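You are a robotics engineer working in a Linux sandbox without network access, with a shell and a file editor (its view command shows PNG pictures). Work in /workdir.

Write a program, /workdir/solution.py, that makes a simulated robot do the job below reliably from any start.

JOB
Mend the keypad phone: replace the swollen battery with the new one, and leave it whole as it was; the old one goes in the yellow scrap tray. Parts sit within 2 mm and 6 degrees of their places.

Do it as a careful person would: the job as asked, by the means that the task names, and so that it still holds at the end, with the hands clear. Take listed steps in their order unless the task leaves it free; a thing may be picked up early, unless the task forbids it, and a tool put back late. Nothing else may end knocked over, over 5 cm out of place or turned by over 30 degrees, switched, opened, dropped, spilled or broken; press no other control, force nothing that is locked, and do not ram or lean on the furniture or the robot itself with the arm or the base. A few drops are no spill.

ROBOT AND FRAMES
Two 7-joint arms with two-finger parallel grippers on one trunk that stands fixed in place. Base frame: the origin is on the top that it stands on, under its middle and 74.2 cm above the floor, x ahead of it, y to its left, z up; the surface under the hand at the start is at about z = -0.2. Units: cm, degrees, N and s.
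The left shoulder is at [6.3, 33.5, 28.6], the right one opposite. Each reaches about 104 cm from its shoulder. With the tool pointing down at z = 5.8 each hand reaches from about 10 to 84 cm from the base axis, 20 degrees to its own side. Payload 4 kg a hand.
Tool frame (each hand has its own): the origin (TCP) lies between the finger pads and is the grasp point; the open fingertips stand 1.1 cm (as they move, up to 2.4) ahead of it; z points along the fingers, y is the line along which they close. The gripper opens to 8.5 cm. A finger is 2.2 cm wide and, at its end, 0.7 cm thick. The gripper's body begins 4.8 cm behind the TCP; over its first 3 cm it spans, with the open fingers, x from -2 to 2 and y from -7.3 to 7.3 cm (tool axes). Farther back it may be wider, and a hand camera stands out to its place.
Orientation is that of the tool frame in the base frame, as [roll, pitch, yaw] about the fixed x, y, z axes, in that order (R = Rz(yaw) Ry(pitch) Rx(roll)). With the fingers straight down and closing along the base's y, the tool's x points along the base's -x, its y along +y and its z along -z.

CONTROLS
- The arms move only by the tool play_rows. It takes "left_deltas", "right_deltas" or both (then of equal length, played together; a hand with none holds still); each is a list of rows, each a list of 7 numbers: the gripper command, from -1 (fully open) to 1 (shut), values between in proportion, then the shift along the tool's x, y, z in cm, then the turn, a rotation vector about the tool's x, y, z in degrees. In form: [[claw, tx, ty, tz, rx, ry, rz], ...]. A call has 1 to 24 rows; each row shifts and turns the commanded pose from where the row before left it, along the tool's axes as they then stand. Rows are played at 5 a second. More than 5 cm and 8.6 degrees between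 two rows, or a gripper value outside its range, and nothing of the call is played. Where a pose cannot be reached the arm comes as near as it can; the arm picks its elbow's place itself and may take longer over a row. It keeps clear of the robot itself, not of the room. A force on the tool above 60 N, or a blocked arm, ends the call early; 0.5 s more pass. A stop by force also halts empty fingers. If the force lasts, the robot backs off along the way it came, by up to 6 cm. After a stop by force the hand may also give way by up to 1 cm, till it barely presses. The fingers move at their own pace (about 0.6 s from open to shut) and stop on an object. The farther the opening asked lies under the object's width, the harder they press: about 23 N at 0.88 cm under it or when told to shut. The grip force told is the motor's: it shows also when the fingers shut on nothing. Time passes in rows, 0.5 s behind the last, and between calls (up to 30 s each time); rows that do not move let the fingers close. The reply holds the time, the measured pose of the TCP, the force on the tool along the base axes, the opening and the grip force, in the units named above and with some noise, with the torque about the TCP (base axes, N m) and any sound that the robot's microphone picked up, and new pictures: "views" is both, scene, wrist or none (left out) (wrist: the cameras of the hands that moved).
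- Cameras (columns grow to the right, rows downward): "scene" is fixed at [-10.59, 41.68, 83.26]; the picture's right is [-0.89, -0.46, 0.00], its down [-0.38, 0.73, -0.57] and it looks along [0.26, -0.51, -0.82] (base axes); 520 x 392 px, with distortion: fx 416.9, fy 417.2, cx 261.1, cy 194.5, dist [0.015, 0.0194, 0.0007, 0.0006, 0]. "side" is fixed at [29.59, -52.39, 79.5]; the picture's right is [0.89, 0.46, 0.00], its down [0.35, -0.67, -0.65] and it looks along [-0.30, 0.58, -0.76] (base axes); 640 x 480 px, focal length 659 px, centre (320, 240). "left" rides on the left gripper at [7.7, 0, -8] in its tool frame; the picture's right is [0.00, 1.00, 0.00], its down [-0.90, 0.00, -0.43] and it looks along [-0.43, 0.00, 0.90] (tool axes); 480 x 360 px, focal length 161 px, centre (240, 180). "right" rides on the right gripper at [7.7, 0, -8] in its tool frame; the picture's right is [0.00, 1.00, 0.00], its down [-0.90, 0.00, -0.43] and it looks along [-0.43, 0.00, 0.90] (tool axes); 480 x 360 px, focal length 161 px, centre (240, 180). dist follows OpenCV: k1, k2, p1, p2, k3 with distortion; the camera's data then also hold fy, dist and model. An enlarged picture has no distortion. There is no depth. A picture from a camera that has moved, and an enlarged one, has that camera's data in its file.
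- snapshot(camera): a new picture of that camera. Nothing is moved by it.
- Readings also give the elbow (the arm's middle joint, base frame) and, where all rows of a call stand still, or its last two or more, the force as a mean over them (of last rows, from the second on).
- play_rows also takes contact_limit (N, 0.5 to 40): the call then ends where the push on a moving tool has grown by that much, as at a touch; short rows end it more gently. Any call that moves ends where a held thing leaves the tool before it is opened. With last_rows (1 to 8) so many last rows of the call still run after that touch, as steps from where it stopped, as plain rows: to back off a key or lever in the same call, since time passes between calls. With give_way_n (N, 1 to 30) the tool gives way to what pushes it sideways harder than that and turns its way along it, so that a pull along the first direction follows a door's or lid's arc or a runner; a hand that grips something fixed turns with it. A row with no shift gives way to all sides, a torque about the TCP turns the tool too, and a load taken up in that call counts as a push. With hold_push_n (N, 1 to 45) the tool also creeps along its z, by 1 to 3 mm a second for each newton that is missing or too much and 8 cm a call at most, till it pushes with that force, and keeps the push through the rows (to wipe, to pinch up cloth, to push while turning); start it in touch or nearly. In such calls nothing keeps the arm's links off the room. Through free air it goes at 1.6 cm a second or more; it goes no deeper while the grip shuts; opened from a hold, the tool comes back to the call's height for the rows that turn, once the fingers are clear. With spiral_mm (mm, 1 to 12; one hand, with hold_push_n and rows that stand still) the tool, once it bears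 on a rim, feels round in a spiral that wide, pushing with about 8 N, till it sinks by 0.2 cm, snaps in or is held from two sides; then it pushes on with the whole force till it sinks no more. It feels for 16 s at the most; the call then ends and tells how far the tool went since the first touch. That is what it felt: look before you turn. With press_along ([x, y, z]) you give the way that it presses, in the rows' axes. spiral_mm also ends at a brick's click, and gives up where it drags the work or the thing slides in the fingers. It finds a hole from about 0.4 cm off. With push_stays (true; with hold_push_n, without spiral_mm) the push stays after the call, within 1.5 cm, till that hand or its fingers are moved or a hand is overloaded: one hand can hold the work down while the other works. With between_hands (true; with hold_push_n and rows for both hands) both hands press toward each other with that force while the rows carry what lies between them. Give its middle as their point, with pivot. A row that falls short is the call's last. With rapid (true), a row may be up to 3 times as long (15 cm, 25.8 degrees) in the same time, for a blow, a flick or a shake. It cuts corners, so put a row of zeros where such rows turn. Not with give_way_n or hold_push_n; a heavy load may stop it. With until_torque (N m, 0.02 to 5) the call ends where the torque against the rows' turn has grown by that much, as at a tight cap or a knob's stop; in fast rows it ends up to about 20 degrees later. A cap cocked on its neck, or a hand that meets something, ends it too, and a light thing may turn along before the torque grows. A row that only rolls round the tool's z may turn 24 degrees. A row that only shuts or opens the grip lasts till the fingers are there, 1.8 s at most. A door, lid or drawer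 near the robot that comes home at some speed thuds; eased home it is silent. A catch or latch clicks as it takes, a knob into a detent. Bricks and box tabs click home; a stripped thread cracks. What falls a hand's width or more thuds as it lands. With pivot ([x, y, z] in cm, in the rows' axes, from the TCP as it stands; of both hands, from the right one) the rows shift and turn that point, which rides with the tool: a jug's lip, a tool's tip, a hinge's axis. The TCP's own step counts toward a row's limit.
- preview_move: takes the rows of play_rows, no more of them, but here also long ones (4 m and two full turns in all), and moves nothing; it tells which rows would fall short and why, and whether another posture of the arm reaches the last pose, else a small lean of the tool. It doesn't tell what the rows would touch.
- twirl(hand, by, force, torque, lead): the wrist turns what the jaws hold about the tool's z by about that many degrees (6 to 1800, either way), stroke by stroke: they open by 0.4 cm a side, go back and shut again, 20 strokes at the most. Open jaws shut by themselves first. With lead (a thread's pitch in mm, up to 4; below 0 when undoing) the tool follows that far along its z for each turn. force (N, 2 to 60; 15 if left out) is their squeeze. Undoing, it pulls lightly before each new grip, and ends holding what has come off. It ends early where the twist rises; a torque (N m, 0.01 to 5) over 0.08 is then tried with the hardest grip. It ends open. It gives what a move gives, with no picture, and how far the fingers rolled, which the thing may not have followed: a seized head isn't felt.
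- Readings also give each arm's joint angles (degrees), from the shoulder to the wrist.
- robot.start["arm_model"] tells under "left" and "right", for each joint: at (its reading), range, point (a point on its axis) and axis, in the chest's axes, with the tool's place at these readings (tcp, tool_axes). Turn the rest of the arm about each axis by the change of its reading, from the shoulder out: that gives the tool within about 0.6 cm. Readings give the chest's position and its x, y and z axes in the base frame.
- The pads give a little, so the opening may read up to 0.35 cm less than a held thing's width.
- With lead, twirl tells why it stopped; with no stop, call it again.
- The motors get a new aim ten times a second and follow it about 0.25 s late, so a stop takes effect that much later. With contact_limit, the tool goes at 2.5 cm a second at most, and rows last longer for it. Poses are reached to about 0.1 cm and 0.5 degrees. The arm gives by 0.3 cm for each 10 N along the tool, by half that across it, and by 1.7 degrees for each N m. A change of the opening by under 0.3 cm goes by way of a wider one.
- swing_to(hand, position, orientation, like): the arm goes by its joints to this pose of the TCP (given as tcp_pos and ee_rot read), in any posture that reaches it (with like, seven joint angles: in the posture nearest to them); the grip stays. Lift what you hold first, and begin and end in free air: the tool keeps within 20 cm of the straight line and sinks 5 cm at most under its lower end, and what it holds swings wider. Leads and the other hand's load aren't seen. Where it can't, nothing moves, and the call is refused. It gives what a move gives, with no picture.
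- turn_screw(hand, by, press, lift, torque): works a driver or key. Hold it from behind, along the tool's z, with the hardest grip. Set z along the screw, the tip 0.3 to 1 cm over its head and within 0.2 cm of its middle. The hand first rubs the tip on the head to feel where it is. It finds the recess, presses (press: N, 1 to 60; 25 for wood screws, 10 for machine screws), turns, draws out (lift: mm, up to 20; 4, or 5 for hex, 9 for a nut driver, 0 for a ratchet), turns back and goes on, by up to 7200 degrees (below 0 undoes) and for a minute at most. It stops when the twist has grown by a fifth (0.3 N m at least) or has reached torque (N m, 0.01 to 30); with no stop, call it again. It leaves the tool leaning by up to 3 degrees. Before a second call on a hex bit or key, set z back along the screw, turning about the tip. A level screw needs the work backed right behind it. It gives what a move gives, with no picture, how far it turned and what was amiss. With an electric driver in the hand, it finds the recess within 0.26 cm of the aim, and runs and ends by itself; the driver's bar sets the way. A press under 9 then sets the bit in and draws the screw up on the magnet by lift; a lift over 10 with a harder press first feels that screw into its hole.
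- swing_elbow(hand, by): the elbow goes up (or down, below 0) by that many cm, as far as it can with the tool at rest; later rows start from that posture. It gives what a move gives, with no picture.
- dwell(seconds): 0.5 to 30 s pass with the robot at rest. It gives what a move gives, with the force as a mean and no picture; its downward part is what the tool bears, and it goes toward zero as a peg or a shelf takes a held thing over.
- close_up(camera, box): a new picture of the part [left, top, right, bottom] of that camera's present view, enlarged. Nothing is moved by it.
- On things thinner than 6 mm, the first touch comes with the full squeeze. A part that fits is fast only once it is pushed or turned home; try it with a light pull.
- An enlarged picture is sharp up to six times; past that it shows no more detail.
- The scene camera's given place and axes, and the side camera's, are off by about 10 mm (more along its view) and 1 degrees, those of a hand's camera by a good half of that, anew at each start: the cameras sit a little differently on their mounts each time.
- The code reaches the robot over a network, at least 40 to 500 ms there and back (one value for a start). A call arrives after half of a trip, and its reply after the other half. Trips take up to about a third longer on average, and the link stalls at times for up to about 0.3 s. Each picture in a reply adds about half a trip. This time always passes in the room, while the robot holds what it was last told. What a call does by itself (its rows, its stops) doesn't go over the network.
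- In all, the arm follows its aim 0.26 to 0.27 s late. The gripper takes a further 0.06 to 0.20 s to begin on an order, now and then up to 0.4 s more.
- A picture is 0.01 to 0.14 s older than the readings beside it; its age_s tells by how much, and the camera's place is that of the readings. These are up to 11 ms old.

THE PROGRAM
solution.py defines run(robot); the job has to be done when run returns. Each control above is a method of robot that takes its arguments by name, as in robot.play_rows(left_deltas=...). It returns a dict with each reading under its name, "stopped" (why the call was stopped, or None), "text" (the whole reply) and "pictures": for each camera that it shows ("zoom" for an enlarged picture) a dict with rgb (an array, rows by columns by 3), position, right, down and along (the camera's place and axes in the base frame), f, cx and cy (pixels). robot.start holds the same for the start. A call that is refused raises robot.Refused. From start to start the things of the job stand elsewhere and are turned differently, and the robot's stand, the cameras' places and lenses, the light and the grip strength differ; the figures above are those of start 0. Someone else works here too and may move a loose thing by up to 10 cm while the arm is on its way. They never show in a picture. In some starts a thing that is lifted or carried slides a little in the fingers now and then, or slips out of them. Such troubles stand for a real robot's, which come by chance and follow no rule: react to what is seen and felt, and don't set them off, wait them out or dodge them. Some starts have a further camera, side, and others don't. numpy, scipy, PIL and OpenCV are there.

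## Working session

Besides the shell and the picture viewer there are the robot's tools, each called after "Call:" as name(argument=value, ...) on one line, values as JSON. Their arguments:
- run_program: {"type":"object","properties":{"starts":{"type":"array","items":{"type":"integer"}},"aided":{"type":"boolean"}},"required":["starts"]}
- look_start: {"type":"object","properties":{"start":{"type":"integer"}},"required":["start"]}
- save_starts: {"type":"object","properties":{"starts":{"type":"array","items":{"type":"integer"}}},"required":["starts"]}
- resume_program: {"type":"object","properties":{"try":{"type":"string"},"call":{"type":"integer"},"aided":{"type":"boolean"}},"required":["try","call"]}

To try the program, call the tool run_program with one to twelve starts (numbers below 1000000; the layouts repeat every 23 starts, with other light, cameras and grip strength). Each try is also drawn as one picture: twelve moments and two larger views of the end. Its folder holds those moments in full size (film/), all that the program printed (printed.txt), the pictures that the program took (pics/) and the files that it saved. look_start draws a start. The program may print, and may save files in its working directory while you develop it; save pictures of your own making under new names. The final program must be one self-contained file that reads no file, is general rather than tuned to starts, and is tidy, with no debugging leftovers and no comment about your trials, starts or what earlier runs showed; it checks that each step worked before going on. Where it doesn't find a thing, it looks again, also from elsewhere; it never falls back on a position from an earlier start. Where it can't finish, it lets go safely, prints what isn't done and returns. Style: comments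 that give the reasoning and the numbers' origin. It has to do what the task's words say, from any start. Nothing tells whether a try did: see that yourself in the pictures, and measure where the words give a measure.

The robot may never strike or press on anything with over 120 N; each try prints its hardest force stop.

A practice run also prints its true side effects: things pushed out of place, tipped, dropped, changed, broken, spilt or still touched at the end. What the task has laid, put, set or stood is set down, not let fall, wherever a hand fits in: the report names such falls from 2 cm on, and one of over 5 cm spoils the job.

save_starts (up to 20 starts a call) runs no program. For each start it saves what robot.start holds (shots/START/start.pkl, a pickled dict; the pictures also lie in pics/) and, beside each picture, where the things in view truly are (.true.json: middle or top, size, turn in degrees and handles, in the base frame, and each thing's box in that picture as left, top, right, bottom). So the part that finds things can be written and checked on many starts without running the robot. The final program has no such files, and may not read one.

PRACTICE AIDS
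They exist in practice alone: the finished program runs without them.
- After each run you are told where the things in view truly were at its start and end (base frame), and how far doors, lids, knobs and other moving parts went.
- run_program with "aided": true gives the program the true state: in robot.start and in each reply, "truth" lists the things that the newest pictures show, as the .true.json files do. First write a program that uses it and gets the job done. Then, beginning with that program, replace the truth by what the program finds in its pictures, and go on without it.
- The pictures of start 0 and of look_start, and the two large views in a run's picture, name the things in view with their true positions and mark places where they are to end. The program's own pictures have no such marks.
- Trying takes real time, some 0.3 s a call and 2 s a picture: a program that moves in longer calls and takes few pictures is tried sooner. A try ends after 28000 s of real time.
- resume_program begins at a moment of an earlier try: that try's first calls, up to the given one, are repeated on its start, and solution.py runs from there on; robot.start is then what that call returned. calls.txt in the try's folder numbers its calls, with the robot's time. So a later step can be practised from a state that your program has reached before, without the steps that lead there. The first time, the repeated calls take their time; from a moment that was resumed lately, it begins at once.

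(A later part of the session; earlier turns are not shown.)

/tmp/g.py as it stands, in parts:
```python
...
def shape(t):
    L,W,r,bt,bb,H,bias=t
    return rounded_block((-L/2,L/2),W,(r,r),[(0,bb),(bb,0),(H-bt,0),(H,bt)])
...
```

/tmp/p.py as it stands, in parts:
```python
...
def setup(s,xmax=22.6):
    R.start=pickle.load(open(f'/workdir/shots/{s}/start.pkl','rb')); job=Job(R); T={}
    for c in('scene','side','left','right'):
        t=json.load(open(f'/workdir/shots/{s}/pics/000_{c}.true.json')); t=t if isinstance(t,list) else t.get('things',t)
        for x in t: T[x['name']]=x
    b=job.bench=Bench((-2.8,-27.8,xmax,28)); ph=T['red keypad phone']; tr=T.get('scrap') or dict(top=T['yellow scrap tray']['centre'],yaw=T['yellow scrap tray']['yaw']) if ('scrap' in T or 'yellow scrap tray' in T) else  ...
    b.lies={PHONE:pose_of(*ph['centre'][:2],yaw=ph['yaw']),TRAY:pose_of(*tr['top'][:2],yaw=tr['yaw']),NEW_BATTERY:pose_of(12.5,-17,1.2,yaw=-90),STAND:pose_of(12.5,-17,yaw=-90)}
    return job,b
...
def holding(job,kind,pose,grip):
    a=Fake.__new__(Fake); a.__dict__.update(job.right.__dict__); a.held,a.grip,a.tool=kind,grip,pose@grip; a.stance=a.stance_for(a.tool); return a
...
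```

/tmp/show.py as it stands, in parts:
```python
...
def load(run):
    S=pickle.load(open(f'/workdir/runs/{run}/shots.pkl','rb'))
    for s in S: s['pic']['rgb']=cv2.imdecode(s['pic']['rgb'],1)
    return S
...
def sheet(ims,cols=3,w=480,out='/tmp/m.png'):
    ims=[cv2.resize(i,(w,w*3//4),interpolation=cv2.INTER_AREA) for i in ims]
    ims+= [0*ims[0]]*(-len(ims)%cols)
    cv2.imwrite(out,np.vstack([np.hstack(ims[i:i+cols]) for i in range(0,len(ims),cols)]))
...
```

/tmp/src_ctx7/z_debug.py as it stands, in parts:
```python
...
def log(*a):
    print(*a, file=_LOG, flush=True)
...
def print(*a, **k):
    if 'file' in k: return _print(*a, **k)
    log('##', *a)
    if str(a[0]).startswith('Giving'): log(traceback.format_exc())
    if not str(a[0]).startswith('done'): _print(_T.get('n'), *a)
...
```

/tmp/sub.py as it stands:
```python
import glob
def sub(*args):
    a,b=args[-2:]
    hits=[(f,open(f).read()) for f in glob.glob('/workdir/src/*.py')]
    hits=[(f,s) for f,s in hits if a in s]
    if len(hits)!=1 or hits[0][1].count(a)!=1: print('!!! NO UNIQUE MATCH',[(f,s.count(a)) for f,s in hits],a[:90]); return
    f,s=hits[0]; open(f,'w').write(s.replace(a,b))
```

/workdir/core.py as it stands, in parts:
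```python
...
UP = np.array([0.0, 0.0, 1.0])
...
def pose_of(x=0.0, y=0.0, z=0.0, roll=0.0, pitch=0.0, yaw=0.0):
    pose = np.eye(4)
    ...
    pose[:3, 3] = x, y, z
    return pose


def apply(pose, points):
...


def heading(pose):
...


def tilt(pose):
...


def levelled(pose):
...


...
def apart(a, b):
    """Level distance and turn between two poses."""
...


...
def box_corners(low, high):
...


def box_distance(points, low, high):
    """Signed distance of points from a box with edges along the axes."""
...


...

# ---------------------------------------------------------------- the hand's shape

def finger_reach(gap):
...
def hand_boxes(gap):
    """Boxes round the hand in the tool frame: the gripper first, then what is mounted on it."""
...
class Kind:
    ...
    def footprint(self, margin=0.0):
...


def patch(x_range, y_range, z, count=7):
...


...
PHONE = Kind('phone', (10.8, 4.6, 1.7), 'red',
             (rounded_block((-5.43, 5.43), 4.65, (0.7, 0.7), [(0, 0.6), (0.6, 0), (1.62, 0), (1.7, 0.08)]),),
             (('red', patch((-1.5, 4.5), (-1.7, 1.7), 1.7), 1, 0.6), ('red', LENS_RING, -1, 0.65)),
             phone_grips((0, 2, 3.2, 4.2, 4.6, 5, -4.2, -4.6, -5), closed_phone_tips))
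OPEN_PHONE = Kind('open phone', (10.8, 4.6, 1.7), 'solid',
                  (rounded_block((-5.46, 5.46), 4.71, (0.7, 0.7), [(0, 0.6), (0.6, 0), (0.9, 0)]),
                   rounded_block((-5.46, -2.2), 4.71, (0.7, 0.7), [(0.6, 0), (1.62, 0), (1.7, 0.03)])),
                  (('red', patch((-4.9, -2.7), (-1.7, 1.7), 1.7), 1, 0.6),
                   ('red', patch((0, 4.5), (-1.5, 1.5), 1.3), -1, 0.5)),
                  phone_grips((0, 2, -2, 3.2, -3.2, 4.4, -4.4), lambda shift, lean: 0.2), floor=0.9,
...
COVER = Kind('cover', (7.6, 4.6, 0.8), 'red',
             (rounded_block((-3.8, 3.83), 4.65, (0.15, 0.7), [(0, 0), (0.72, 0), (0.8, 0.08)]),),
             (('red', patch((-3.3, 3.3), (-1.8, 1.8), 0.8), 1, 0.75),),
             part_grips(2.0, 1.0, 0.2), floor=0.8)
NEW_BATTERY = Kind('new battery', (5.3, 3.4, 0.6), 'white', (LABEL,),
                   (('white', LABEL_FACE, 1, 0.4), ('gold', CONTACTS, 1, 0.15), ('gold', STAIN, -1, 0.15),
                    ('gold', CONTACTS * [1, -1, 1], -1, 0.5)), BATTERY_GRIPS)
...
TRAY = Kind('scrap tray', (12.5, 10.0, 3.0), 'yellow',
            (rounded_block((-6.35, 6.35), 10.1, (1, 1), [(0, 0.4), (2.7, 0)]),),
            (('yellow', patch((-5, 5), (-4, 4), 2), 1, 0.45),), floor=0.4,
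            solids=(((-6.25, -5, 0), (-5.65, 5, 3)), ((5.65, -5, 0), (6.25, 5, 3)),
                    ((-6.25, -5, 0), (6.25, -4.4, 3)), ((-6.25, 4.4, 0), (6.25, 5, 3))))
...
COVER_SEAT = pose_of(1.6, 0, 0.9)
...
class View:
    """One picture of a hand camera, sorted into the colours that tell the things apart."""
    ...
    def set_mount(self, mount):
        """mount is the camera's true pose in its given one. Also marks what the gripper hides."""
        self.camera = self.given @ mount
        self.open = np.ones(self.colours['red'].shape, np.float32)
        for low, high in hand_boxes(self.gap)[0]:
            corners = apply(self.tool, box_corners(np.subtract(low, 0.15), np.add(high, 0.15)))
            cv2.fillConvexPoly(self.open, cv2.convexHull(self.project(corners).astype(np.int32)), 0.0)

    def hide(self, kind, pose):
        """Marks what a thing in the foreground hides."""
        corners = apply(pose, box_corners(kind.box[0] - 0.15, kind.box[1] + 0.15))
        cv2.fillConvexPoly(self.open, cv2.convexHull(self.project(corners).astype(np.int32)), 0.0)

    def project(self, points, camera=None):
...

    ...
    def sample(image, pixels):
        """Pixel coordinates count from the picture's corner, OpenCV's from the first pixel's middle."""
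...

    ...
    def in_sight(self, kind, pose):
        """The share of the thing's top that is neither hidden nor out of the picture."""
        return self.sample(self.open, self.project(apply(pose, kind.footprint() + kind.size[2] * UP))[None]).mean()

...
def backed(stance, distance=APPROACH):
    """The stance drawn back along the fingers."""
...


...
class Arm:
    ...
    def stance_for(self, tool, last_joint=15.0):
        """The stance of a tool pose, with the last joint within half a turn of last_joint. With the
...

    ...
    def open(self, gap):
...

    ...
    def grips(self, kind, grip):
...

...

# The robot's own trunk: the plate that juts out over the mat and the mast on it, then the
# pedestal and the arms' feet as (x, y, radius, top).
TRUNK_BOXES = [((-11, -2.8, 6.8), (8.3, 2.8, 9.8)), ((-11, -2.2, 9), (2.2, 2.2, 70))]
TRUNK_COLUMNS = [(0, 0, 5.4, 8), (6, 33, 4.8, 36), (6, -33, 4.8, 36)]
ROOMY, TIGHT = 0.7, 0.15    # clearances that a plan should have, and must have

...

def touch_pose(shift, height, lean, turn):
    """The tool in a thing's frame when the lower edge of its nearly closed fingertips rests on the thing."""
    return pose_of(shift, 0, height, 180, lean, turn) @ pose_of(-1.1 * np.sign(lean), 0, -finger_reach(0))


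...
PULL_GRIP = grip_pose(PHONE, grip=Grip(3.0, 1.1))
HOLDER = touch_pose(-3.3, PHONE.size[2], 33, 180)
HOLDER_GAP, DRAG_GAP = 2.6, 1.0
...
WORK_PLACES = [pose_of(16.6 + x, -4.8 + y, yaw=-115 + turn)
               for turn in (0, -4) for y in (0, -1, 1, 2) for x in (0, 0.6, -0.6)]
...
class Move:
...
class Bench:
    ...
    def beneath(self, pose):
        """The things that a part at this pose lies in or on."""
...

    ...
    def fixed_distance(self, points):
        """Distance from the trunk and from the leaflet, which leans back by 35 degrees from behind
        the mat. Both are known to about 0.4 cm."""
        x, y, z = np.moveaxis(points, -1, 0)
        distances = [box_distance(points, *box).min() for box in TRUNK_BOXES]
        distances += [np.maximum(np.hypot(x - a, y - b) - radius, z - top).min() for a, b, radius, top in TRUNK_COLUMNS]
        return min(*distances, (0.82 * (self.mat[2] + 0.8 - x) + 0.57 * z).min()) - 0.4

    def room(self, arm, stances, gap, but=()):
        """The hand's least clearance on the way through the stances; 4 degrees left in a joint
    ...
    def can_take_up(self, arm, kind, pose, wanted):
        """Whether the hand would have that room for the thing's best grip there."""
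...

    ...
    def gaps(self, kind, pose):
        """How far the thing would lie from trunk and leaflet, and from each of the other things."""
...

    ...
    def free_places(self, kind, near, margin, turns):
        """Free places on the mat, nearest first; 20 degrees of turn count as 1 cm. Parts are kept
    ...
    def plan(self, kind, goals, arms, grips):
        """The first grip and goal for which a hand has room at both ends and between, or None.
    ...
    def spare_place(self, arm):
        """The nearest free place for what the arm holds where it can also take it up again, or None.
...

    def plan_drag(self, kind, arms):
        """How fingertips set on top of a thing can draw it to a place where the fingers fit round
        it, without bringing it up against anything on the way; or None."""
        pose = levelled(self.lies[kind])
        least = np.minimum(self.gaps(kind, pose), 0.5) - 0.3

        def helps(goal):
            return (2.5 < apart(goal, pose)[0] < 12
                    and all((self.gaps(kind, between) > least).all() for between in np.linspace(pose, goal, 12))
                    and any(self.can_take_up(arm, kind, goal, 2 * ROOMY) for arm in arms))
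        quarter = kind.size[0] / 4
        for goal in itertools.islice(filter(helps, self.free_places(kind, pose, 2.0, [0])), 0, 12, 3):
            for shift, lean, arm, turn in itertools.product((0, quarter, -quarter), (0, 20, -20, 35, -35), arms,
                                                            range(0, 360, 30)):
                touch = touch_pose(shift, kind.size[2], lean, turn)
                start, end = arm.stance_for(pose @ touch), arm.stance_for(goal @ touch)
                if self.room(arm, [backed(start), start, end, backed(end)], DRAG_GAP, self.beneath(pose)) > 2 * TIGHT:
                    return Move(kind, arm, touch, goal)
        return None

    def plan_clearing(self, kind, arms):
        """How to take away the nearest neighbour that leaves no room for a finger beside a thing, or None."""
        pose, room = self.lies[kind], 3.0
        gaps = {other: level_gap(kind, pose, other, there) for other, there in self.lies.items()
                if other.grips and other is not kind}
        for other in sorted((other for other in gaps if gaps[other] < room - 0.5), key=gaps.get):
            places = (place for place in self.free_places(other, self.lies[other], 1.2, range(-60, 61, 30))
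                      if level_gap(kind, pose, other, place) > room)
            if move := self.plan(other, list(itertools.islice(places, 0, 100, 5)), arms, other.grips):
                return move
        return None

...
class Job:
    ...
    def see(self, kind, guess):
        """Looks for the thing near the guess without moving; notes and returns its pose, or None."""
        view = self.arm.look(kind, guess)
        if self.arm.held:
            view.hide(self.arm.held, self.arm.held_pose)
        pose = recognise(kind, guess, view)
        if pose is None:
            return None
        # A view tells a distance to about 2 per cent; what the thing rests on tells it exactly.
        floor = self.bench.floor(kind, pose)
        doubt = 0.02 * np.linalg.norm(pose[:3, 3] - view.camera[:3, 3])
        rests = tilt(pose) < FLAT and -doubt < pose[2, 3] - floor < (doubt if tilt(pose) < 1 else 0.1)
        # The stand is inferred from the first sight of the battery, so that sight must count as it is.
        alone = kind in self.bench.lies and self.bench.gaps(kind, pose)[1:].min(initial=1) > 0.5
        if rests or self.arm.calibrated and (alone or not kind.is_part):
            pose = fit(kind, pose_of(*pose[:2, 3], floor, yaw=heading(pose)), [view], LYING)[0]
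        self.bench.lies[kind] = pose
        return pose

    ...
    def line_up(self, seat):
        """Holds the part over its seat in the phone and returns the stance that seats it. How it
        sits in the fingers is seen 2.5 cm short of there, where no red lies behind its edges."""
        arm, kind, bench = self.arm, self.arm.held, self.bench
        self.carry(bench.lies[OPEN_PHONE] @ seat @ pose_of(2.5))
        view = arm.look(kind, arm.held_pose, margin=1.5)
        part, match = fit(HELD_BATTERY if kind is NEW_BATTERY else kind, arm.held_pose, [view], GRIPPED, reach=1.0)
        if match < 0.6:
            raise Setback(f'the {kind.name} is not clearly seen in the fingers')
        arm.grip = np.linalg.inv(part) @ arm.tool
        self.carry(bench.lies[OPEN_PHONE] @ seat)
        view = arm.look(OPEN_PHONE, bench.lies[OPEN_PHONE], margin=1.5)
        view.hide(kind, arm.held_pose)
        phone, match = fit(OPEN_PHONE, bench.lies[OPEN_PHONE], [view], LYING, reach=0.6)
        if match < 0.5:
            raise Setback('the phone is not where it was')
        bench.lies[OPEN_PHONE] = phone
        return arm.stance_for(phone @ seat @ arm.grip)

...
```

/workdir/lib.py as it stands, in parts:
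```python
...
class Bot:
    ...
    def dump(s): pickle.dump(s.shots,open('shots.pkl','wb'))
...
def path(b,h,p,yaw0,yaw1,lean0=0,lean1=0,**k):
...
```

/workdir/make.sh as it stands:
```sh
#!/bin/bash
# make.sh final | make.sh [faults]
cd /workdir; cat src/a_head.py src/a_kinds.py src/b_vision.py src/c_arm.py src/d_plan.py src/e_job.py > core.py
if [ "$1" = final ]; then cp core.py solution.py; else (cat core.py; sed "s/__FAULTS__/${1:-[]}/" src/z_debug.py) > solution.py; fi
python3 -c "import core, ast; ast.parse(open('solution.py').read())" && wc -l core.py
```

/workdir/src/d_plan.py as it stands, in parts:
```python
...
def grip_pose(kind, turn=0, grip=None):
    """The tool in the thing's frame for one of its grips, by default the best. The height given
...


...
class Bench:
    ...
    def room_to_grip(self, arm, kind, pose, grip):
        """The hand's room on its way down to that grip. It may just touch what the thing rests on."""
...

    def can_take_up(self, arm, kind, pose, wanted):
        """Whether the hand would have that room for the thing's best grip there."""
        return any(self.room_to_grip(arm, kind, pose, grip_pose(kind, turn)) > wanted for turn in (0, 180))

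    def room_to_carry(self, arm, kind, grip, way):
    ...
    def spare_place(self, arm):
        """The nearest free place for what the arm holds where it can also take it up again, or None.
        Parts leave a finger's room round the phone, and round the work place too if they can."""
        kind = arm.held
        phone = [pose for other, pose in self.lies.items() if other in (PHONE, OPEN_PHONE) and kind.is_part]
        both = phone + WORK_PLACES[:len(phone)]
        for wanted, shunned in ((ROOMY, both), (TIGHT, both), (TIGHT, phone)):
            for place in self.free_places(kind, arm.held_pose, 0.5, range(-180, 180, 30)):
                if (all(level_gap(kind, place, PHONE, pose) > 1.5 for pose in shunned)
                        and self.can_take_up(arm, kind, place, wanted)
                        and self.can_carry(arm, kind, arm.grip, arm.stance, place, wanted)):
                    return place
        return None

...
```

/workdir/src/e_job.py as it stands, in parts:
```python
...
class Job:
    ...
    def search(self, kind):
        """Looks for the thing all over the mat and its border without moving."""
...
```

View /tmp/m.png

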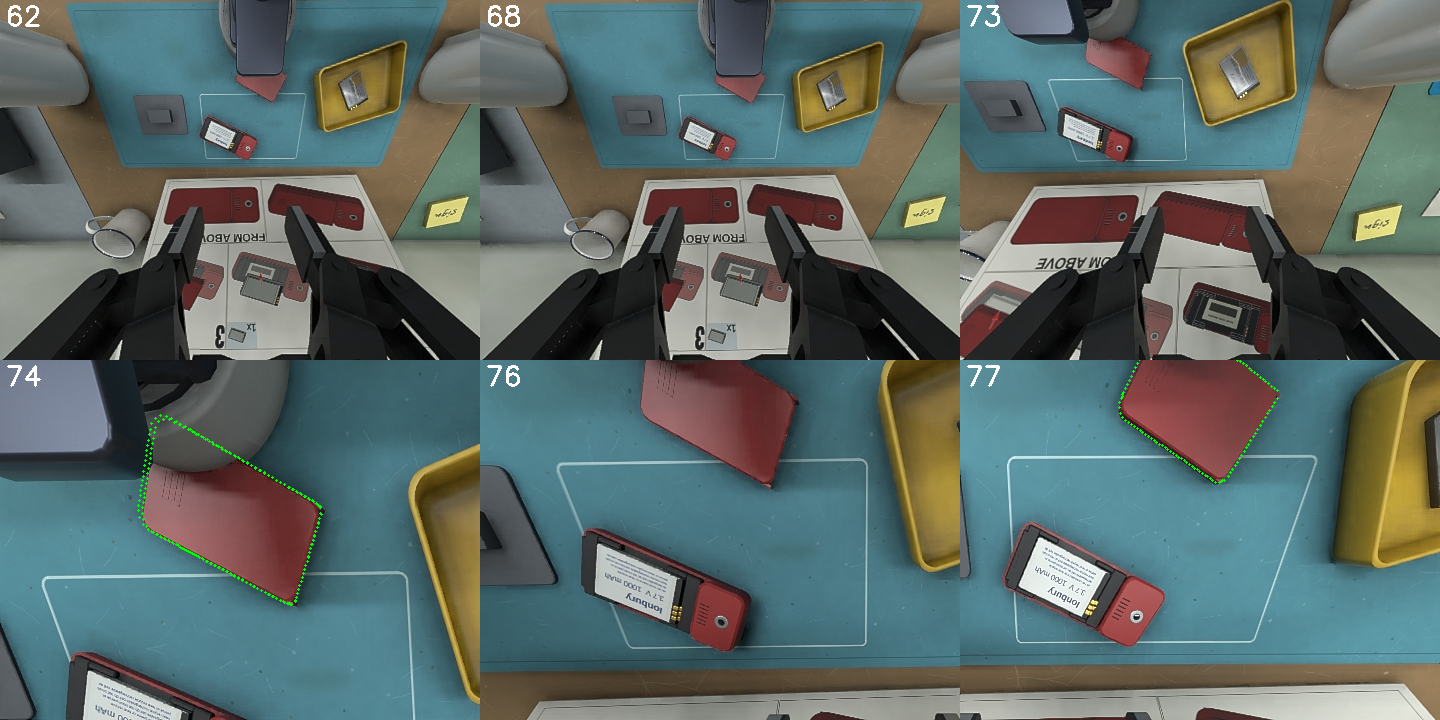

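```bash
cd /workdir; cat /tmp/p.py | head -40; (timeout 500 python3 /tmp/p7.py cover 1 60 > /tmp/o1.txt &  timeout 500 python3 /tmp/p7.py phone 1 60 > /tmp/o2.txt; wait); cat /tmp/o1.txt /tmp/o2.txt
```

```text
import sys,json,time; sys.path.insert(0,'/workdir')
from core import *
import core,pickle
np.set_printoptions(precision=1,suppress=True,linewidth=200)
class R: pass
def d(m): return m and (m.arm.name[0],m.grip[:3,3],Rotation.from_matrix(m.grip[:3,:3]).as_euler('xyz',degrees=True)[1:],m.goal[:2,3],round(heading(m.goal)))
def setup(s,xmax=22.6):
    R.start=pickle.load(open(f'/workdir/shots/{s}/start.pkl','rb')); job=Job(R); T={}
    for c in('scene','side','left','right'):
        t=json.load(open(f'/workdir/shots/{s}/pics/000_{c}.true.json')); t=t if isinstance(t,list) else t.get('things',t)
        for x in t: T[x['name']]=x
    b=job.bench=Bench((-2.8,-27.8,xmax,28)); ph=T['red keypad phone']; tr=T.get('scrap') or dict(top=T['yellow scrap tray']['centre'],yaw=T['yellow scrap tray']['yaw']) if ('scrap' in T or 'yellow scrap tray' in T) else dict(top=[9.2,18.5],yaw=-116)
    b.lies={PHONE:pose_of(*ph['centre'][:2],yaw=ph['yaw']),TRAY:pose_of(*tr['top'][:2],yaw=tr['yaw']),NEW_BATTERY:pose_of(12.5,-17,1.2,yaw=-90),STAND:pose_of(12.5,-17,yaw=-90)}
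    return job,b
class Fake(Arm):
    tool=None; stance=None
def holding(job,kind,pose,grip):
    a=Fake.__new__(Fake); a.__dict__.update(job.right.__dict__); a.held,a.grip,a.tool=kind,grip,pose@grip; a.stance=a.stance_for(a.tool); return a
if __name__=='__main__':
  for s in range(int(sys.argv[1]),23,2):
    job,b=setup(s)
    b.lies[OPEN_PHONE]=WORK_PLACES[0]; del b.lies[PHONE]; t0=time.time()
    place=b.spare_place(holding(job,COVER,WORK_PLACES[0]@COVER_SEAT,np.linalg.inv(COVER_SEAT)@PULL_GRIP))
    print(s,'tray',b.lies[TRAY][:2,3],'cover',place is not None and (place[:2,3],round(heading(place))),'%.1fs'%(time.time()-t0),end=' ')
    b.lies[COVER]=place; m=b.plan(COVER,[WORK_PLACES[0]@COVER_SEAT],[job.right,job.left],COVER.grips[:1]); print('back',m and m.arm.name[0],end=' ')
    b.lies[OLD_BATTERY]=WORK_PLACES[0]@BAY; tray=b.lies[TRAY]
    m=b.plan(OLD_BATTERY,[pose_of(*apply(tray, [x, y, 0])[:2], TRAY.floor, yaw=-115 + change) for x, y in ((0, 0), (1.5, 0), (-1.5, 0), (0, 1), (0, -1)) for change in (-30, 0, -60, 30, -90, 60, 90, -120, 120)],[job.right,job.left],OLD_BATTERY.grips); print('scrap',m and (m.arm.name[0],round(heading(m.goal))),end=' ')
    del b.lies[OLD_BATTERY]; m=b.plan(NEW_BATTERY,[WORK_PLACES[0]@BAY],[job.left,job.right],NEW_BATTERY.grips[:1]); print('new',m and m.arm.name[0],flush=True)
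cover 19 [9.4 2.4] -123 NONE fixed -0.4 4s
cover 9 [11.3  4. ] -171 NONE fixed 2.2 2s
cover 0 [9.7 7.8] -124 drag fixed 2.4 2s
cover {'aside': 37, 'direct': 20, 'NONE': 2, 'drag': 1}
phone 11 [ 5.  -0.3] -82 NONE fixed -3.1 10s
phone 1 [5.8 2.4] -76 NONE fixed -1.9 21s
phone 10 [6.6 2.8] -76 NONE fixed -1.0 28s
phone 18 [ 7.4 -4.8] -136 drag fixed 0.5 11s
phone 2 [ 20.4 -11.2] -93 drag fixed -0.0 6s
phone 14 [3.1 2.1] -76 NONE fixed -4.6 9s
phone 10 [5.9 3.2] -61 NONE fixed -1.4 22s
phone {'direct': 50, 'NONE': 5, 'aside': 2, 'drag': 2, 'suits': 1}
```

```bash
cd /workdir; cat > /tmp/mv.py <<'E'
import sys,pickle,glob,re,numpy as np
# things that lay elsewhere after a missed grip or at a look from just above
for d in sorted(glob.glob('/workdir/runs/0[345]*')):
    try: L=open(d+'/log.txt').read().split('\n')
    except Exception: continue
    last={}; held=False
    for l in L:
        m=re.search(r'\|g ([\d.]+) ([\d.]+)',l)
        if m and float(m[2])>5 and any(abs(float(m[1])-w)<0.45 for w in (4.6,3.4,5.3,7.6)): last={k:v for k,v in last.items() if k=='scrap tray'}
        m=re.search(r'SEE (phone|open phone|cover|new battery|swollen battery|scrap tray) .*?TRUE \(([-\d.]+) ([-\d.]+) ([-\d.]+) \| tilt (\S+) yaw (\S+)\)',l)
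        if m:
            t=np.array([float(m[2]),float(m[3])]); k=m[1]
            if k in last and np.linalg.norm(t-last[k])>2.5 and 'INJECT drag' not in '\n'.join(L): print(d[-12:],k,last[k],t,'%.1f'%np.linalg.norm(t-last[k]),'r %.1f'%np.linalg.norm(t))
            last[k]=t
E
python3 /tmp/mv.py
```

```text
/030_start62 cover [ 2.4 13.3] [0.9 6.9] 6.6 r 7.0
/030_start74 swollen battery [12.8  8.5] [15.3 15. ] 7.0 r 21.4
/031_start64 swollen battery [17.   2.7] [17.4 -5.9] 8.6 r 18.4
/031_start64 open phone [17.2  4.2] [17.6 -4.4] 8.6 r 18.1
/031_start64 cover [16.1  7.1] [16.3 -1.4] 8.5 r 16.4
/031_start64 swollen battery [17.6 -5.9] [14.4 -7.1] 3.4 r 16.1
/031_start64 open phone [17.7 -4.4] [14.6 -5.5] 3.3 r 15.6
/031_start64 cover [15.4 -1.2] [12.4 -2.1] 3.1 r 12.6
/031_start64 swollen battery [14.5 -7. ] [17.2 -7. ] 2.7 r 18.6
/031_start74 cover [18.3  7.2] [16.  12.6] 5.9 r 20.4
/031_start74 phone [11.8 -0.8] [14.6 -1.1] 2.8 r 14.6
/031_start74 phone [14.6 -1.1] [15.   1.9] 3.0 r 15.1
/031_start74 phone [14.4 -0.5] [15.2  1.9] 2.5 r 15.3
/031_start74 phone [14.7  4.3] [14.6  1.8] 2.5 r 14.7
/031_start74 phone [14.6  1.8] [12.8 -0.1] 2.6 r 12.8
/036_start69 new battery [ 5.  -9.5] [4.3 0.1] 9.6 r 4.3
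/036_start74 new battery [  4.3 -13.3] [ 5.6 -8. ] 5.5 r 9.8
/037_start69 cover [16.5 -2.9] [14.1 -2. ] 2.6 r 14.2
/040_start94 cover [ 2.6 15.9] [ 2.5 23.8] 7.9 r 23.9
046_start127 cover [18.3  6.4] [20.1 13. ] 6.8 r 23.9
048_start118 cover [18.2  6.4] [12.   4.6] 6.5 r 12.9
051_start143 swollen battery [18.1  6. ] [21.9  6.4] 3.8 r 22.8
053_start154 cover [ 3.1 16.1] [ 2.  24.3] 8.3 r 24.4
053_start155 cover [14.8  6.1] [6.7 1.2] 9.5 r 6.8
053_start160 cover [15.8  7.2] [17.3 16.1] 9.0 r 23.6
```

```bash
cd /workdir; cat > /tmp/d1.py <<'E'
import sys; sys.path.insert(0,'/tmp')
from p import *
job,b=setup(17,23.3); del b.lies[PHONE], b.lies[NEW_BATTERY]; b.lies[OPEN_PHONE]=pose_of(16.55,-4.55,yaw=-115.7)
x,y,yaw=map(float,sys.argv[1:4]); pose=b.lies[COVER]=pose_of(x,y,yaw=yaw)
res=[]
t0=time.time()
for sx,sy in itertools.product((-2.8,0,2.8),(-1.3,0,1.3)):
  best=[]
  for lean,arm,turn in itertools.product((0,20,-20,30,-30,40,-40,50,-50),(job.right,job.left),range(0,360,20)):
    touch=pose_of(sx,sy)@touch_pose(0,0.8,lean,turn); st=arm.stance_for(pose@touch)
    r=b.room(arm,[backed(st),st],1.0,[COVER])
    best.append((round(r,2),lean,arm.name[0],round(st[5])))
  best.sort(reverse=True); print(sx,sy,apply(pose,[sx,sy,0])[:2],sum(q[0]>.3 for q in best),best[:5])
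print(time.time()-t0)
least = np.minimum(b.gaps(COVER, pose), 0.5) - 0.3
print(b.gaps(COVER,pose))
for g in itertools.islice(b.free_places(COVER,pose,2.0,[0]),0,60,4): print(g[:2,3],all((b.gaps(COVER, q) > least).all() for q in np.linspace(pose, g, 12)), [b.can_take_up(a,COVER,g,1.4) for a in (job.right,job.left)])
E
python3 /tmp/d1.py 6.7 1.2 -117
```

```text
-2.8 -1.3 [6.8 4.3] 9 [(np.float64(0.73), 50, 'r', 23), (np.float64(0.73), 50, 'l', 23), (np.float64(0.73), -50, 'r', 203), (np.float64(0.44), -50, 'r', 183), (np.float64(0.44), -50, 'l', -177)]
-2.8 0 [8.  3.7] 22 [(np.float64(1.57), -50, 'r', 203), (np.float64(1.25), -50, 'r', 183), (np.float64(1.25), -50, 'l', -177), (np.float64(1.23), -50, 'r', 223), (np.float64(1.04), 40, 'r', 43)]
-2.8 1.3 [9.1 3.1] 37 [(np.float64(1.71), -50, 'r', 203), (np.float64(1.63), -50, 'r', 223), (np.float64(1.59), 40, 'r', 23), (np.float64(1.59), 40, 'l', 23), (np.float64(1.59), -40, 'r', 203)]
0 -1.3 [5.5 1.8] 0 [(np.float64(-1.1), -30, 'r', -17), (np.float64(-1.11), -20, 'r', -37), (np.float64(-1.37), -30, 'r', 123), (np.float64(-1.41), 50, 'r', 23), (np.float64(-1.41), 50, 'l', 23)]
0 0 [6.7 1.2] 0 [(np.float64(-0.45), 50, 'r', 3), (np.float64(-0.45), 50, 'l', 3), (np.float64(-0.45), -50, 'r', 183), (np.float64(-0.45), -50, 'l', -177), (np.float64(-0.57), 50, 'r', 23)]
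0 1.3 [7.9 0.6] 10 [(np.float64(0.67), -50, 'r', 183), (np.float64(0.67), -50, 'l', -177), (np.float64(0.4), 40, 'r', 3), (np.float64(0.4), 40, 'l', 3), (np.float64(0.4), -40, 'r', 183)]
2.8 -1.3 [ 4.3 -0.7] 0 [(np.float64(-1.09), 20, 'r', 263), (np.float64(-1.1), -20, 'r', 103), (np.float64(-1.19), -30, 'l', 3), (np.float64(-1.48), 0, 'l', 63), (np.float64(-1.73), 0, 'r', 283)]
2.8 0 [ 5.4 -1.3] 0 [(np.float64(-1.32), 20, 'r', -77), (np.float64(-1.32), -20, 'r', 103), (np.float64(-1.41), 20, 'r', 263), (np.float64(-1.51), -30, 'l', 23), (np.float64(-1.64), 50, 'r', -17)]
2.8 1.3 [ 6.6 -1.9] 0 [(np.float64(-0.35), 50, 'r', -17), (np.float64(-0.35), 50, 'l', -17), (np.float64(-0.35), -50, 'r', 163), (np.float64(-0.35), -50, 'l', -197), (np.float64(-0.62), 40, 'r', -17)]
17.578413486480713
[-2.7  4.1  9.3  6.7]
[13.7  5.2] True [False, False]
[18.2  8.2] True [True, False]
[12.7  5.2] True [False, False]
[19.2  9.2] True [False, False]
[12.2  3.2] True [False, False]
[11.7  2.2] True [False, False]
[  2.2 -15.8] True [False, True]
[11.2  2.2] True [False, False]
[  1.7 -16.8] True [False, True]
[11.2  0.2] True [False, False]
[10.2  4.2] True [False, False]
[  2.2 -14.8] True [False, True]
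[  1.7 -14.8] True [False, True]
[  2.7 -18.8] True [False, False]
[10.2  1.2] True [False, False]
```

```bash
cd /workdir; cp core.py /tmp/core_old.py; cat > /tmp/e20.py <<'E'
import sys; sys.path.insert(0,'/tmp')
from sub import sub
sub('''# The robot's own trunk: the plate that juts out over the mat and the mast on it, then the
# pedestal and the arms' feet as (x, y, radius, top).
TRUNK_BOXES = [((-11, -2.8, 6.8), (8.3, 2.8, 9.8)), ((-11, -2.2, 9), (2.2, 2.2, 70))]
TRUNK_COLUMNS = [(0, 0, 5.4, 8), (6, 33, 4.8, 36), (6, -33, 4.8, 36)]
''','')
sub('''# ---------------------------------------------------------------- the hand's shape
''','''# ---------------------------------------------------------------- the robot's shape

# The trunk: the plate that juts out over the mat and the mast on it, then the pedestal and the
# arms' feet as (x, y, radius, top). Like the hand's boxes, they are measured in calibrated pictures.
TRUNK_BOXES = [((-11, -2.8, 6.8), (8.3, 2.8, 9.8)), ((-11, -2.2, 9), (2.2, 2.2, 70))]
TRUNK_COLUMNS = [(0, 0, 5.4, 8), (6, 33, 4.8, 36), (6, -33, 4.8, 36)]


def trunk_distance(points):
    x, y, z = np.moveaxis(points, -1, 0)
    columns = [np.maximum(np.hypot(x - a, y - b) - radius, z - top) for a, b, radius, top in TRUNK_COLUMNS]
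    return np.min([*columns, *[box_distance(points, *box) for box in TRUNK_BOXES]], axis=0)

''')
sub('''        x, y, z = np.moveaxis(points, -1, 0)
        distances = [box_distance(points, *box).min() for box in TRUNK_BOXES]
        distances += [np.maximum(np.hypot(x - a, y - b) - radius, z - top).min() for a, b, radius, top in TRUNK_COLUMNS]
        return min(*distances, (0.82 * (self.mat[2] + 0.8 - x) + 0.57 * z).min()) - 0.4
''','''        leaflet = 0.82 * (self.mat[2] + 0.8 - points[..., 0]) + 0.57 * points[..., 2]
        return min(trunk_distance(points).min(), leaflet.min()) - 0.4
''')
sub('''Also marks what the gripper hides."""
        self.camera = self.given @ mount
        self.open = np.ones(self.colours['red'].shape, np.float32)
        for low, high in hand_boxes(self.gap)[0]:
            corners = apply(self.tool, box_corners(np.subtract(low, 0.15), np.add(high, 0.15)))
            cv2.fillConvexPoly(self.open, cv2.convexHull(self.project(corners).astype(np.int32)), 0.0)

    def hide(self, kind, pose):
        """Marks what a thing in the foreground hides."""
        corners = apply(pose, box_corners(kind.box[0] - 0.15, kind.box[1] + 0.15))
        cv2.fillConvexPoly(self.open, cv2.convexHull(self.project(corners).astype(np.int32)), 0.0)
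''','''Also marks what the robot hides."""
        self.camera = self.given @ mount
        self.open = np.ones(self.colours['red'].shape, np.float32)
        for box in hand_boxes(self.gap)[0]:
            self.hide(box, self.tool)
        self.beside_fingers = self.open.copy()
        self.hide_trunk()

    def hide(self, box, pose):
        """Marks what a box in the foreground hides."""
        corners = apply(pose, box_corners(np.subtract(box[0], 0.15), np.add(box[1], 0.15)))
        cv2.fillConvexPoly(self.open, cv2.convexHull(self.project(corners).astype(np.int32)), 0.0)

    def hide_trunk(self):
        """Follows every fourth pixel's line of sight down from the plate's top to the parts' height."""
        height, width = self.open.shape
        pixels = np.dstack(np.meshgrid(np.arange(2, width, 4), np.arange(2, height, 4)))
        rays = np.dstack([(pixels - self.centre) / self.focal, np.ones(pixels.shape[:2])]) @ self.camera[:3, :3].T
        rays /= np.maximum(-rays[..., 2:], 0.01)
        eye = self.camera[:3, 3]
        clear = np.all([trunk_distance(eye + rays * (eye[2] - z)) > 0.1 for z in (9.8, 8, 6.8, 4.5, 2)], axis=0)
        self.open *= cv2.resize(clear.astype(np.float32), (width, height), interpolation=cv2.INTER_NEAREST)
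''')
sub("view.hide(self.arm.held, self.arm.held_pose)","view.hide(self.arm.held.box, self.arm.held_pose)")
sub("view.hide(kind, arm.held_pose)","view.hide(kind.box, arm.held_pose)")
sub('''"""The share of the thing's top that is neither hidden nor out of the picture."""
        return self.sample(self.open, self.project(apply(pose, kind.footprint() + kind.size[2] * UP))[None]).mean()''',
'''"""The share of the thing's top that is neither behind the fingers nor out of the picture."""
        top = apply(pose, kind.footprint() + kind.size[2] * UP)
        return self.sample(self.beside_fingers, self.project(top)[None]).mean()''')
sub('''def touch_pose(shift, height, lean, turn):
    """The tool in a thing's frame when the lower edge of its nearly closed fingertips rests on the thing."""
    return pose_of(shift, 0, height, 180, lean, turn) @''','''def touch_pose(spot, lean, turn):
    """The tool in a thing's frame when the lower edge of its nearly closed fingertips rests on that spot."""
    return pose_of(*spot, 180, lean, turn) @''')
sub("touch_pose(-3.3, PHONE.size[2], 33, 180)","touch_pose((-3.3, 0, PHONE.size[2]), 33, 180)")
s=open('/workdir/src/d_plan.py').read(); a=s.index('    def plan_drag'); b=s.index('    def plan_clearing')
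s=s[:a]+'''    def drag_goals(self, kind, arms):
        """Places to which a thing can be drawn without coming up against anything on the way, and
        where the fingers fit round it. If it lies close to the trunk, any place in the open helps."""
        pose = levelled(self.lies[kind])
        gaps = self.gaps(kind, pose)
        least = np.minimum(gaps, 0.5) - 0.3
        for goal in itertools.chain(*[self.free_places(kind, pose, margin, [0]) for margin in (2.0, 0.8)]):
            if (2.5 < apart(goal, pose)[0] < 12
                    and all((self.gaps(kind, between) > least).all() for between in np.linspace(pose, goal, 12))
                    and (gaps[0] + 1 < 2.5 < self.gaps(kind, goal)[0]
                         or any(self.can_take_up(arm, kind, goal, 2 * ROOMY) for arm in arms))):
                yield goal

    def plan_drag(self, kind, arms):
        """How fingertips set on top of a thing can draw it to a better place, or None. Under the
        trunk's plate only its outer edge can be reached, with the hand leaning far out."""
        pose = levelled(self.lies[kind])
        goals = list(itertools.islice(self.drag_goals(kind, arms), 0, 12, 3))
        x, y = np.multiply(kind.size[:2], 0.5) - 0.9
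        spots = [spot for spot in patch((-x, x), (-y, y), kind.size[2], 3) if self.fixed_distance(apply(pose, spot)) > 0.8]
        touches = sorted(itertools.product(spots, (0, 20, -20, 32, -32, 44, -44)),
                         key=lambda touch: np.hypot(*touch[0][:2]) + abs(touch[1]) / 10)

        def has_room(arm, stances):
            return self.room(arm, stances, DRAG_GAP, self.beneath(pose)) > 2 * TIGHT
        for (spot, lean), arm, turn in itertools.product(touches if goals else [], arms, range(0, 360, 24)):
            touch = touch_pose(spot, lean, turn)
            start = arm.stance_for(pose @ touch)
            if has_room(arm, [backed(start), start]):
                for goal in goals:
                    end = arm.stance_for(goal @ touch)
                    if has_room(arm, [start, end, backed(end)]):
                        return Move(kind, arm, touch, goal)
        return None

'''+s[b:]
open('/workdir/src/d_plan.py','w').write(s)
E
python3 /tmp/e20.py; ./make.sh; cat > /tmp/p11.py <<'E'
import sys; sys.path.insert(0,'/tmp')
from p import *
import collections,functools,os
what=sys.argv[1]; rng=np.random.default_rng(int(sys.argv[2])); N=int(sys.argv[3]); cnt=collections.Counter()
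def coverplace(s):
    f=f'/tmp/cp_{s}.pkl'
    if not os.path.exists(f):
        job,b=setup(s); b.lies[OPEN_PHONE]=WORK_PLACES[0]; del b.lies[PHONE]
        pickle.dump(b.spare_place(holding(job,COVER,WORK_PLACES[0]@COVER_SEAT,np.linalg.inv(COVER_SEAT)@PULL_GRIP)),open(f,'wb'))
    return pickle.load(open(f,'rb'))
for i in range(N):
    s=int(rng.integers(23)); job,b=setup(s,23.0); arms=[job.right,job.left]
    b.lies[OPEN_PHONE]=WORK_PLACES[0]; del b.lies[NEW_BATTERY],b.lies[PHONE]; job.phone=OPEN_PHONE; p0=b.lies[COVER]=coverplace(s); kind=COVER
    for _ in range(500):
        a=rng.uniform(0,2*np.pi); r=rng.uniform(5,10); p=pose_of(p0[0,3]+r*np.cos(a),p0[1,3]+r*np.sin(a),yaw=heading(p0)+rng.uniform(-3,3))
        f=apply(p,kind.footprint())
        if b.gaps(kind,p)[1:].min()>0.2 and f[:,0].max()<23.8 and p[0,3]>-2: break
    b.lies[kind]=p; t0=time.time(); hist=[]
    for _ in range(4):
        if b.plan(kind,[b.lies[OPEN_PHONE]@COVER_SEAT],arms,kind.grips[:1]): hist.append('direct'); break
        if b.plan(kind,[b.lies[kind]],arms,kind.grips): hist.append('grip'); break
        m=b.plan_drag(kind,arms) or b.plan_clearing(kind,arms)
        if not m: hist.append('NONE'); break
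        hist.append(('drag%s L%d'%(m.arm.name[0],180-tilt(m.grip)) if m.kind is kind else m.kind.name)+str(m.goal[:2,3])); b.lies[m.kind]=m.goal
    cnt[hist[-1] if len(hist)==1 else '..'+hist[-1][:4]]+=1
    if hist not in (['grip'],['direct']): print(s,p0[:2,3],'->',p[:2,3],round(heading(p)),'r %.1f'%np.hypot(*p[:2,3]),hist,'%.0fs'%(time.time()-t0),flush=True)
print(what,dict(cnt))
E
(timeout 560 python3 /tmp/p11.py cover 1 90 > /tmp/o1.txt &  timeout 560 python3 /tmp/p11.py cover 2 90 > /tmp/o2.txt; wait); cat /tmp/o1.txt /tmp/o2.txt
```

```text
1651 core.py
11 [ 0.2 19.2] -> [ 2.3 27.8] -87 r 27.8 ['dragr L32[ 0.2 22.2]', 'grip'] 3s
9 [18.2 11.2] -> [11.3  4. ] -174 r 12.0 ['open phone[18.2 -4.8]', 'NONE'] 11s
12 [18.2  6.2] -> [11.6  4.3] -173 r 12.4 ['open phone[16.7 -4.8]', 'dragr L0[16.7  5.2]', 'direct'] 15s
11 [ 0.2 19.2] -> [ 3.5 28.5] -85 r 28.8 ['dragr L19[ 0.2 22.2]', 'grip'] 5s
cover {'grip': 59, 'direct': 27, '..grip': 2, '..NONE': 1, '..dire': 1}
10 [18.2  6.2] -> [9.9 5.3] -175 r 11.2 ['dragr L0[15.2  5.2]', 'grip'] 3s
10 [18.2  6.2] -> [9.3 5.7] -172 r 10.9 ['dragr L0[13.2  5.2]', 'grip'] 5s
0 [15.7  7.2] -> [10.3  7.8] -117 r 12.9 ['dragr L0[13.7  8.2]', 'direct'] 2s
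12 [18.2  6.2] -> [8.5 5.1] -173 r 9.9 ['dragr L19[15.2  5.2]', 'grip'] 5s
cover {'grip': 57, 'direct': 29, '..grip': 3, '..dire': 1}
```

```bash
cd /workdir; sed -i 's/and p\[0,3\]>-2: break/and p[0,3]>-2 and np.hypot(*p[:2,3])<float(sys.argv[4]): break\n    else: continue/' /tmp/p11.py; (timeout 560 python3 /tmp/p11.py cover 3 45 10.5 > /tmp/o1.txt &  timeout 560 python3 /tmp/p11.py cover 4 45 9 > /tmp/o2.txt; wait); cat /tmp/o1.txt /tmp/o2.txt | cut -c1-150
```

```text
0 [15.7  7.2] -> [8. 4.] -116 r 9.0 ['dragr L0[13.7  8.2]', 'direct'] 4s
15 [15.7  6.2] -> [5.7 6. ] -176 r 8.3 ['dragr L0[14.7  6.2]', 'direct'] 4s
cover {'grip': 34, 'direct': 7, '..dire': 2}
7 [15.7  7.2] -> [6.6 3.2] -113 r 7.4 ['dragr L20[17.2  7.2]', 'direct'] 10s
21 [15.7  7.2] -> [8.2 2.6] -117 r 8.6 ['dragr L0[12.2  1.2]', 'grip'] 11s
cover {'grip': 29, '..dire': 1, '..grip': 1}
```

```bash
cd /workdir; python3 - <<'E'
import sys; sys.path.insert(0,'/tmp')
from sub import sub
sub('''        least = np.minimum(gaps, 0.5) - 0.3
        for goal in''','''        least = np.minimum(gaps, 0.5) - 0.3
        open_enough = max(gaps[0], 0) + 2.5 if gaps[0] < 3 else np.inf
        for goal in''')
sub("(gaps[0] + 1 < 2.5 < self.gaps(kind, goal)[0]\n","(self.gaps(kind, goal)[0] > open_enough\n")
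sub("If it lies close to the trunk, any place in the open helps.","Within 3 cm of trunk or leaflet, any place more in the open helps.")
E
./make.sh; cat > /tmp/d2.py <<'E'
import sys; sys.path.insert(0,'/tmp')
from p import *
for s,x,y,yaw in [(17,6.7,1.2,-117),(17,6.0,2.5,-117),(17,7.5,-0.5,-115),(9,11.3,4,-174),(12,11.6,4.3,-173),(16,.9,6.9,-115),(2,2,5.5,-115),(10,8.4,2,-175),(15,6.8,2,-175)]:
    job,b=setup(s,23.0); arms=[job.right,job.left]; kind=COVER
    b.lies[OPEN_PHONE]=WORK_PLACES[0]; del b.lies[NEW_BATTERY],b.lies[PHONE]; b.lies[kind]=pose_of(x,y,yaw=yaw); t0=time.time(); hist=[]
    for _ in range(4):
        if b.plan(kind,[b.lies[OPEN_PHONE]@COVER_SEAT],arms,kind.grips[:1]): hist.append('direct'); break
        if b.plan(kind,[b.lies[kind]],arms,kind.grips): hist.append('grip'); break
        m=b.plan_drag(kind,arms) or b.plan_clearing(kind,arms)
        if not m: hist.append('NONE'); break
        hist.append(('drag%s L%d %s'%(m.arm.name[0],180-tilt(m.grip),apply(m.grip,[0,0,2.4])[:2]) if m.kind is kind else m.kind.name)+str(m.goal[:2,3])); b.lies[m.kind]=m.goal
    print(s,x,y,yaw,b.lies[TRAY][:2,3],hist,'%.0fs'%(time.time()-t0),flush=True)
E
python3 /tmp/d2.py; cat /tmp/show.py | head -30
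```

```text
1652 core.py
17 6.7 1.2 -117 [ 8.7 17.2] ['dragr L44 [0.2 0.6][12.2  4.2]', 'direct'] 15s
17 6.0 2.5 -117 [ 8.7 17.2] ['grip'] 2s
17 7.5 -0.5 -115 [ 8.7 17.2] ['grip'] 2s
9 11.3 4 -174 [ 8.6 13.8] ['open phone[16.7 -4.8]', 'NONE'] 15s
12 11.6 4.3 -173 [ 8.7 14.6] ['open phone[18.2 -4.8]', 'NONE'] 18s
16 0.9 6.9 -115 [13.5 13.3] ['grip'] 0s
2 2 5.5 -115 [13.3 14. ] ['grip'] 1s
10 8.4 2 -175 [10.5 16.1] ['grip'] 1s
15 6.8 2 -175 [13.4 17.3] ['grip'] 1s
import sys,pickle; sys.path.insert(0,'/workdir')
from core import *
import core
KINDS={k.name:k for k in (PHONE,OPEN_PHONE,COVER,NEW_BATTERY,OLD_BATTERY,TRAY)}
def load(run):
    S=pickle.load(open(f'/workdir/runs/{run}/shots.pkl','rb'))
    for s in S: s['pic']['rgb']=cv2.imdecode(s['pic']['rgb'],1)
    return S
def view(s): return View(s['pic'],s['tool'],s['gap'],s['mount'])
def draw(s,fits=None,img=None,k=1):
    v=view(s); im=(s['pic']['rgb'][...,::-1] if img is None else img).copy(); im=cv2.resize(im,None,fx=k,fy=k,interpolation=cv2.INTER_CUBIC)
    for name,pose in (s['fits'] if fits is None else fits):
        if pose is None: continue
        for p in v.project(apply(pose,v.outline(KINDS[name],pose)[0])): cv2.circle(im,tuple(int(x) for x in p*k),1,(0,255,0),-1)
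    return im
def sheet(ims,cols=3,w=480,out='/tmp/m.png'):
    ims=[cv2.resize(i,(w,w*3//4),interpolation=cv2.INTER_AREA) for i in ims]
    ims+= [0*ims[0]]*(-len(ims)%cols)
    cv2.imwrite(out,np.vstack([np.hstack(ims[i:i+cols]) for i in range(0,len(ims),cols)]))
if __name__=='__main__':
    S=load(sys.argv[1]); ims=[]
    for n in sys.argv[2:]:
        im=draw(S[int(n)]); cv2.putText(im,n,(5,25),0,.9,(255,255,255),2); ims.append(im)
    sheet(ims,cols=min(3,len(ims)) if len(ims)!=4 else 2,w=480 if len(ims)>4 or len(ims)==3 else 640)
```

```bash
cd /workdir; python3 - <<'E'
import sys; sys.path.insert(0,'/tmp')
from sub import sub
s=open('/workdir/src/d_plan.py').read(); a=s.index('    def drag_goals'); b=s.index('    def plan_drag')
s=s[:a]+'''    def drag_goals(self, kind, arms):
        """Places to which a thing can be drawn without coming up against anything on the way: first
        those that are roomy for its best grip, then a sample of those where any grip fits."""
        pose = levelled(self.lies[kind])
        least = np.minimum(self.gaps(kind, pose), 0.5) - 0.3
        places = [place for place in self.free_places(kind, pose, 0.8, [0]) if 2.5 < apart(place, pose)[0] < 12
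                  and all((self.gaps(kind, between) > least).all() for between in np.linspace(pose, place, 12))]
        for stride, wanted, grips in ((2, 2 * ROOMY, kind.grips[:1]), (len(places) // 12 + 1, ROOMY, kind.grips)):
            yield from (place for place in places[::stride]
                        if any(self.can_take_up(arm, kind, place, wanted, grips) for arm in arms))

'''+s[b:]
open('/workdir/src/d_plan.py','w').write(s)
sub("itertools.islice(self.drag_goals(kind, arms), 0, 12, 3)","itertools.islice(self.drag_goals(kind, arms), 5)")
sub('''    def can_take_up(self, arm, kind, pose, wanted):
        """Whether the hand would have that room for the thing's best grip there."""
        return any(self.room_to_grip(arm, kind, pose, grip_pose(kind, turn)) > wanted for turn in (0, 180))
''','''    def can_take_up(self, arm, kind, pose, wanted, grips):
        """Whether the hand would have that room for one of the grips if the thing lay there."""
        return any(self.room_to_grip(arm, kind, pose, grip_pose(kind, turn, grip)) > wanted
                   for grip in grips for turn in (0, 180))
''')
sub("self.can_take_up(arm, kind, place, wanted)\n","self.can_take_up(arm, kind, place, wanted, kind.grips[:1])\n")
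E
./make.sh; python3 /tmp/d2.py
cat > /tmp/v1.py <<'E'
import sys,importlib; sys.path.insert(0,'/tmp'); sys.path.insert(0,'/workdir')
import pickle,cv2,numpy as np,time, core, core_old
from show import sheet
NAMES = {'phone': 'red keypad phone', 'open phone': 'red keypad phone', 'cover': 'battery cover', 'scrap tray': 'yellow scrap tray'}
def K(m): return {k.name:k for k in (m.PHONE,m.OPEN_PHONE,m.COVER,m.NEW_BATTERY,m.OLD_BATTERY,m.TRAY)}
S=pickle.load(open('/workdir/runs/053_start155/shots.pkl','rb')); ims=[]
for n in (1,5,62,73,74,76):
    s=S[n]; s['pic']['rgb']=cv2.imdecode(s['pic']['rgb'],1); t=time.time(); v=core.View(s['pic'],s['tool'],s['gap'],s['mount']); t1=time.time(); v.hide_trunk(); print(n,'%.3f %.3f'%(t1-t,time.time()-t1))
    im=s['pic']['rgb'][...,::-1].copy(); im[v.open<.5]=im[v.open<.5]//2+np.uint8([0,0,100]); ims.append(im)
sheet(ims)
E
python3 /tmp/v1.py
```

```text
1650 core.py
17 6.7 1.2 -117 [ 8.7 17.2] ['dragr L32 [-2.  -0.2][15.2  5.2]', 'direct'] 12s
17 6.0 2.5 -117 [ 8.7 17.2] ['grip'] 1s
17 7.5 -0.5 -115 [ 8.7 17.2] ['grip'] 2s
9 11.3 4 -174 [ 8.6 13.8] ['dragr L0 [0. 0.][15.7  4.2]', 'grip'] 5s
12 11.6 4.3 -173 [ 8.7 14.6] ['dragr L0 [0. 0.][15.2  5.2]', 'grip'] 5s
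16 0.9 6.9 -115 [13.5 13.3] ['grip'] 0s
2 2 5.5 -115 [13.3 14. ] ['grip'] 1s
10 8.4 2 -175 [10.5 16.1] ['grip'] 1s
15 6.8 2 -175 [13.4 17.3] ['grip'] 1s
1 0.067 0.024
5 0.067 0.025
62 0.071 0.028
73 0.066 0.030
74 0.063 0.018
76 0.047 0.019
```

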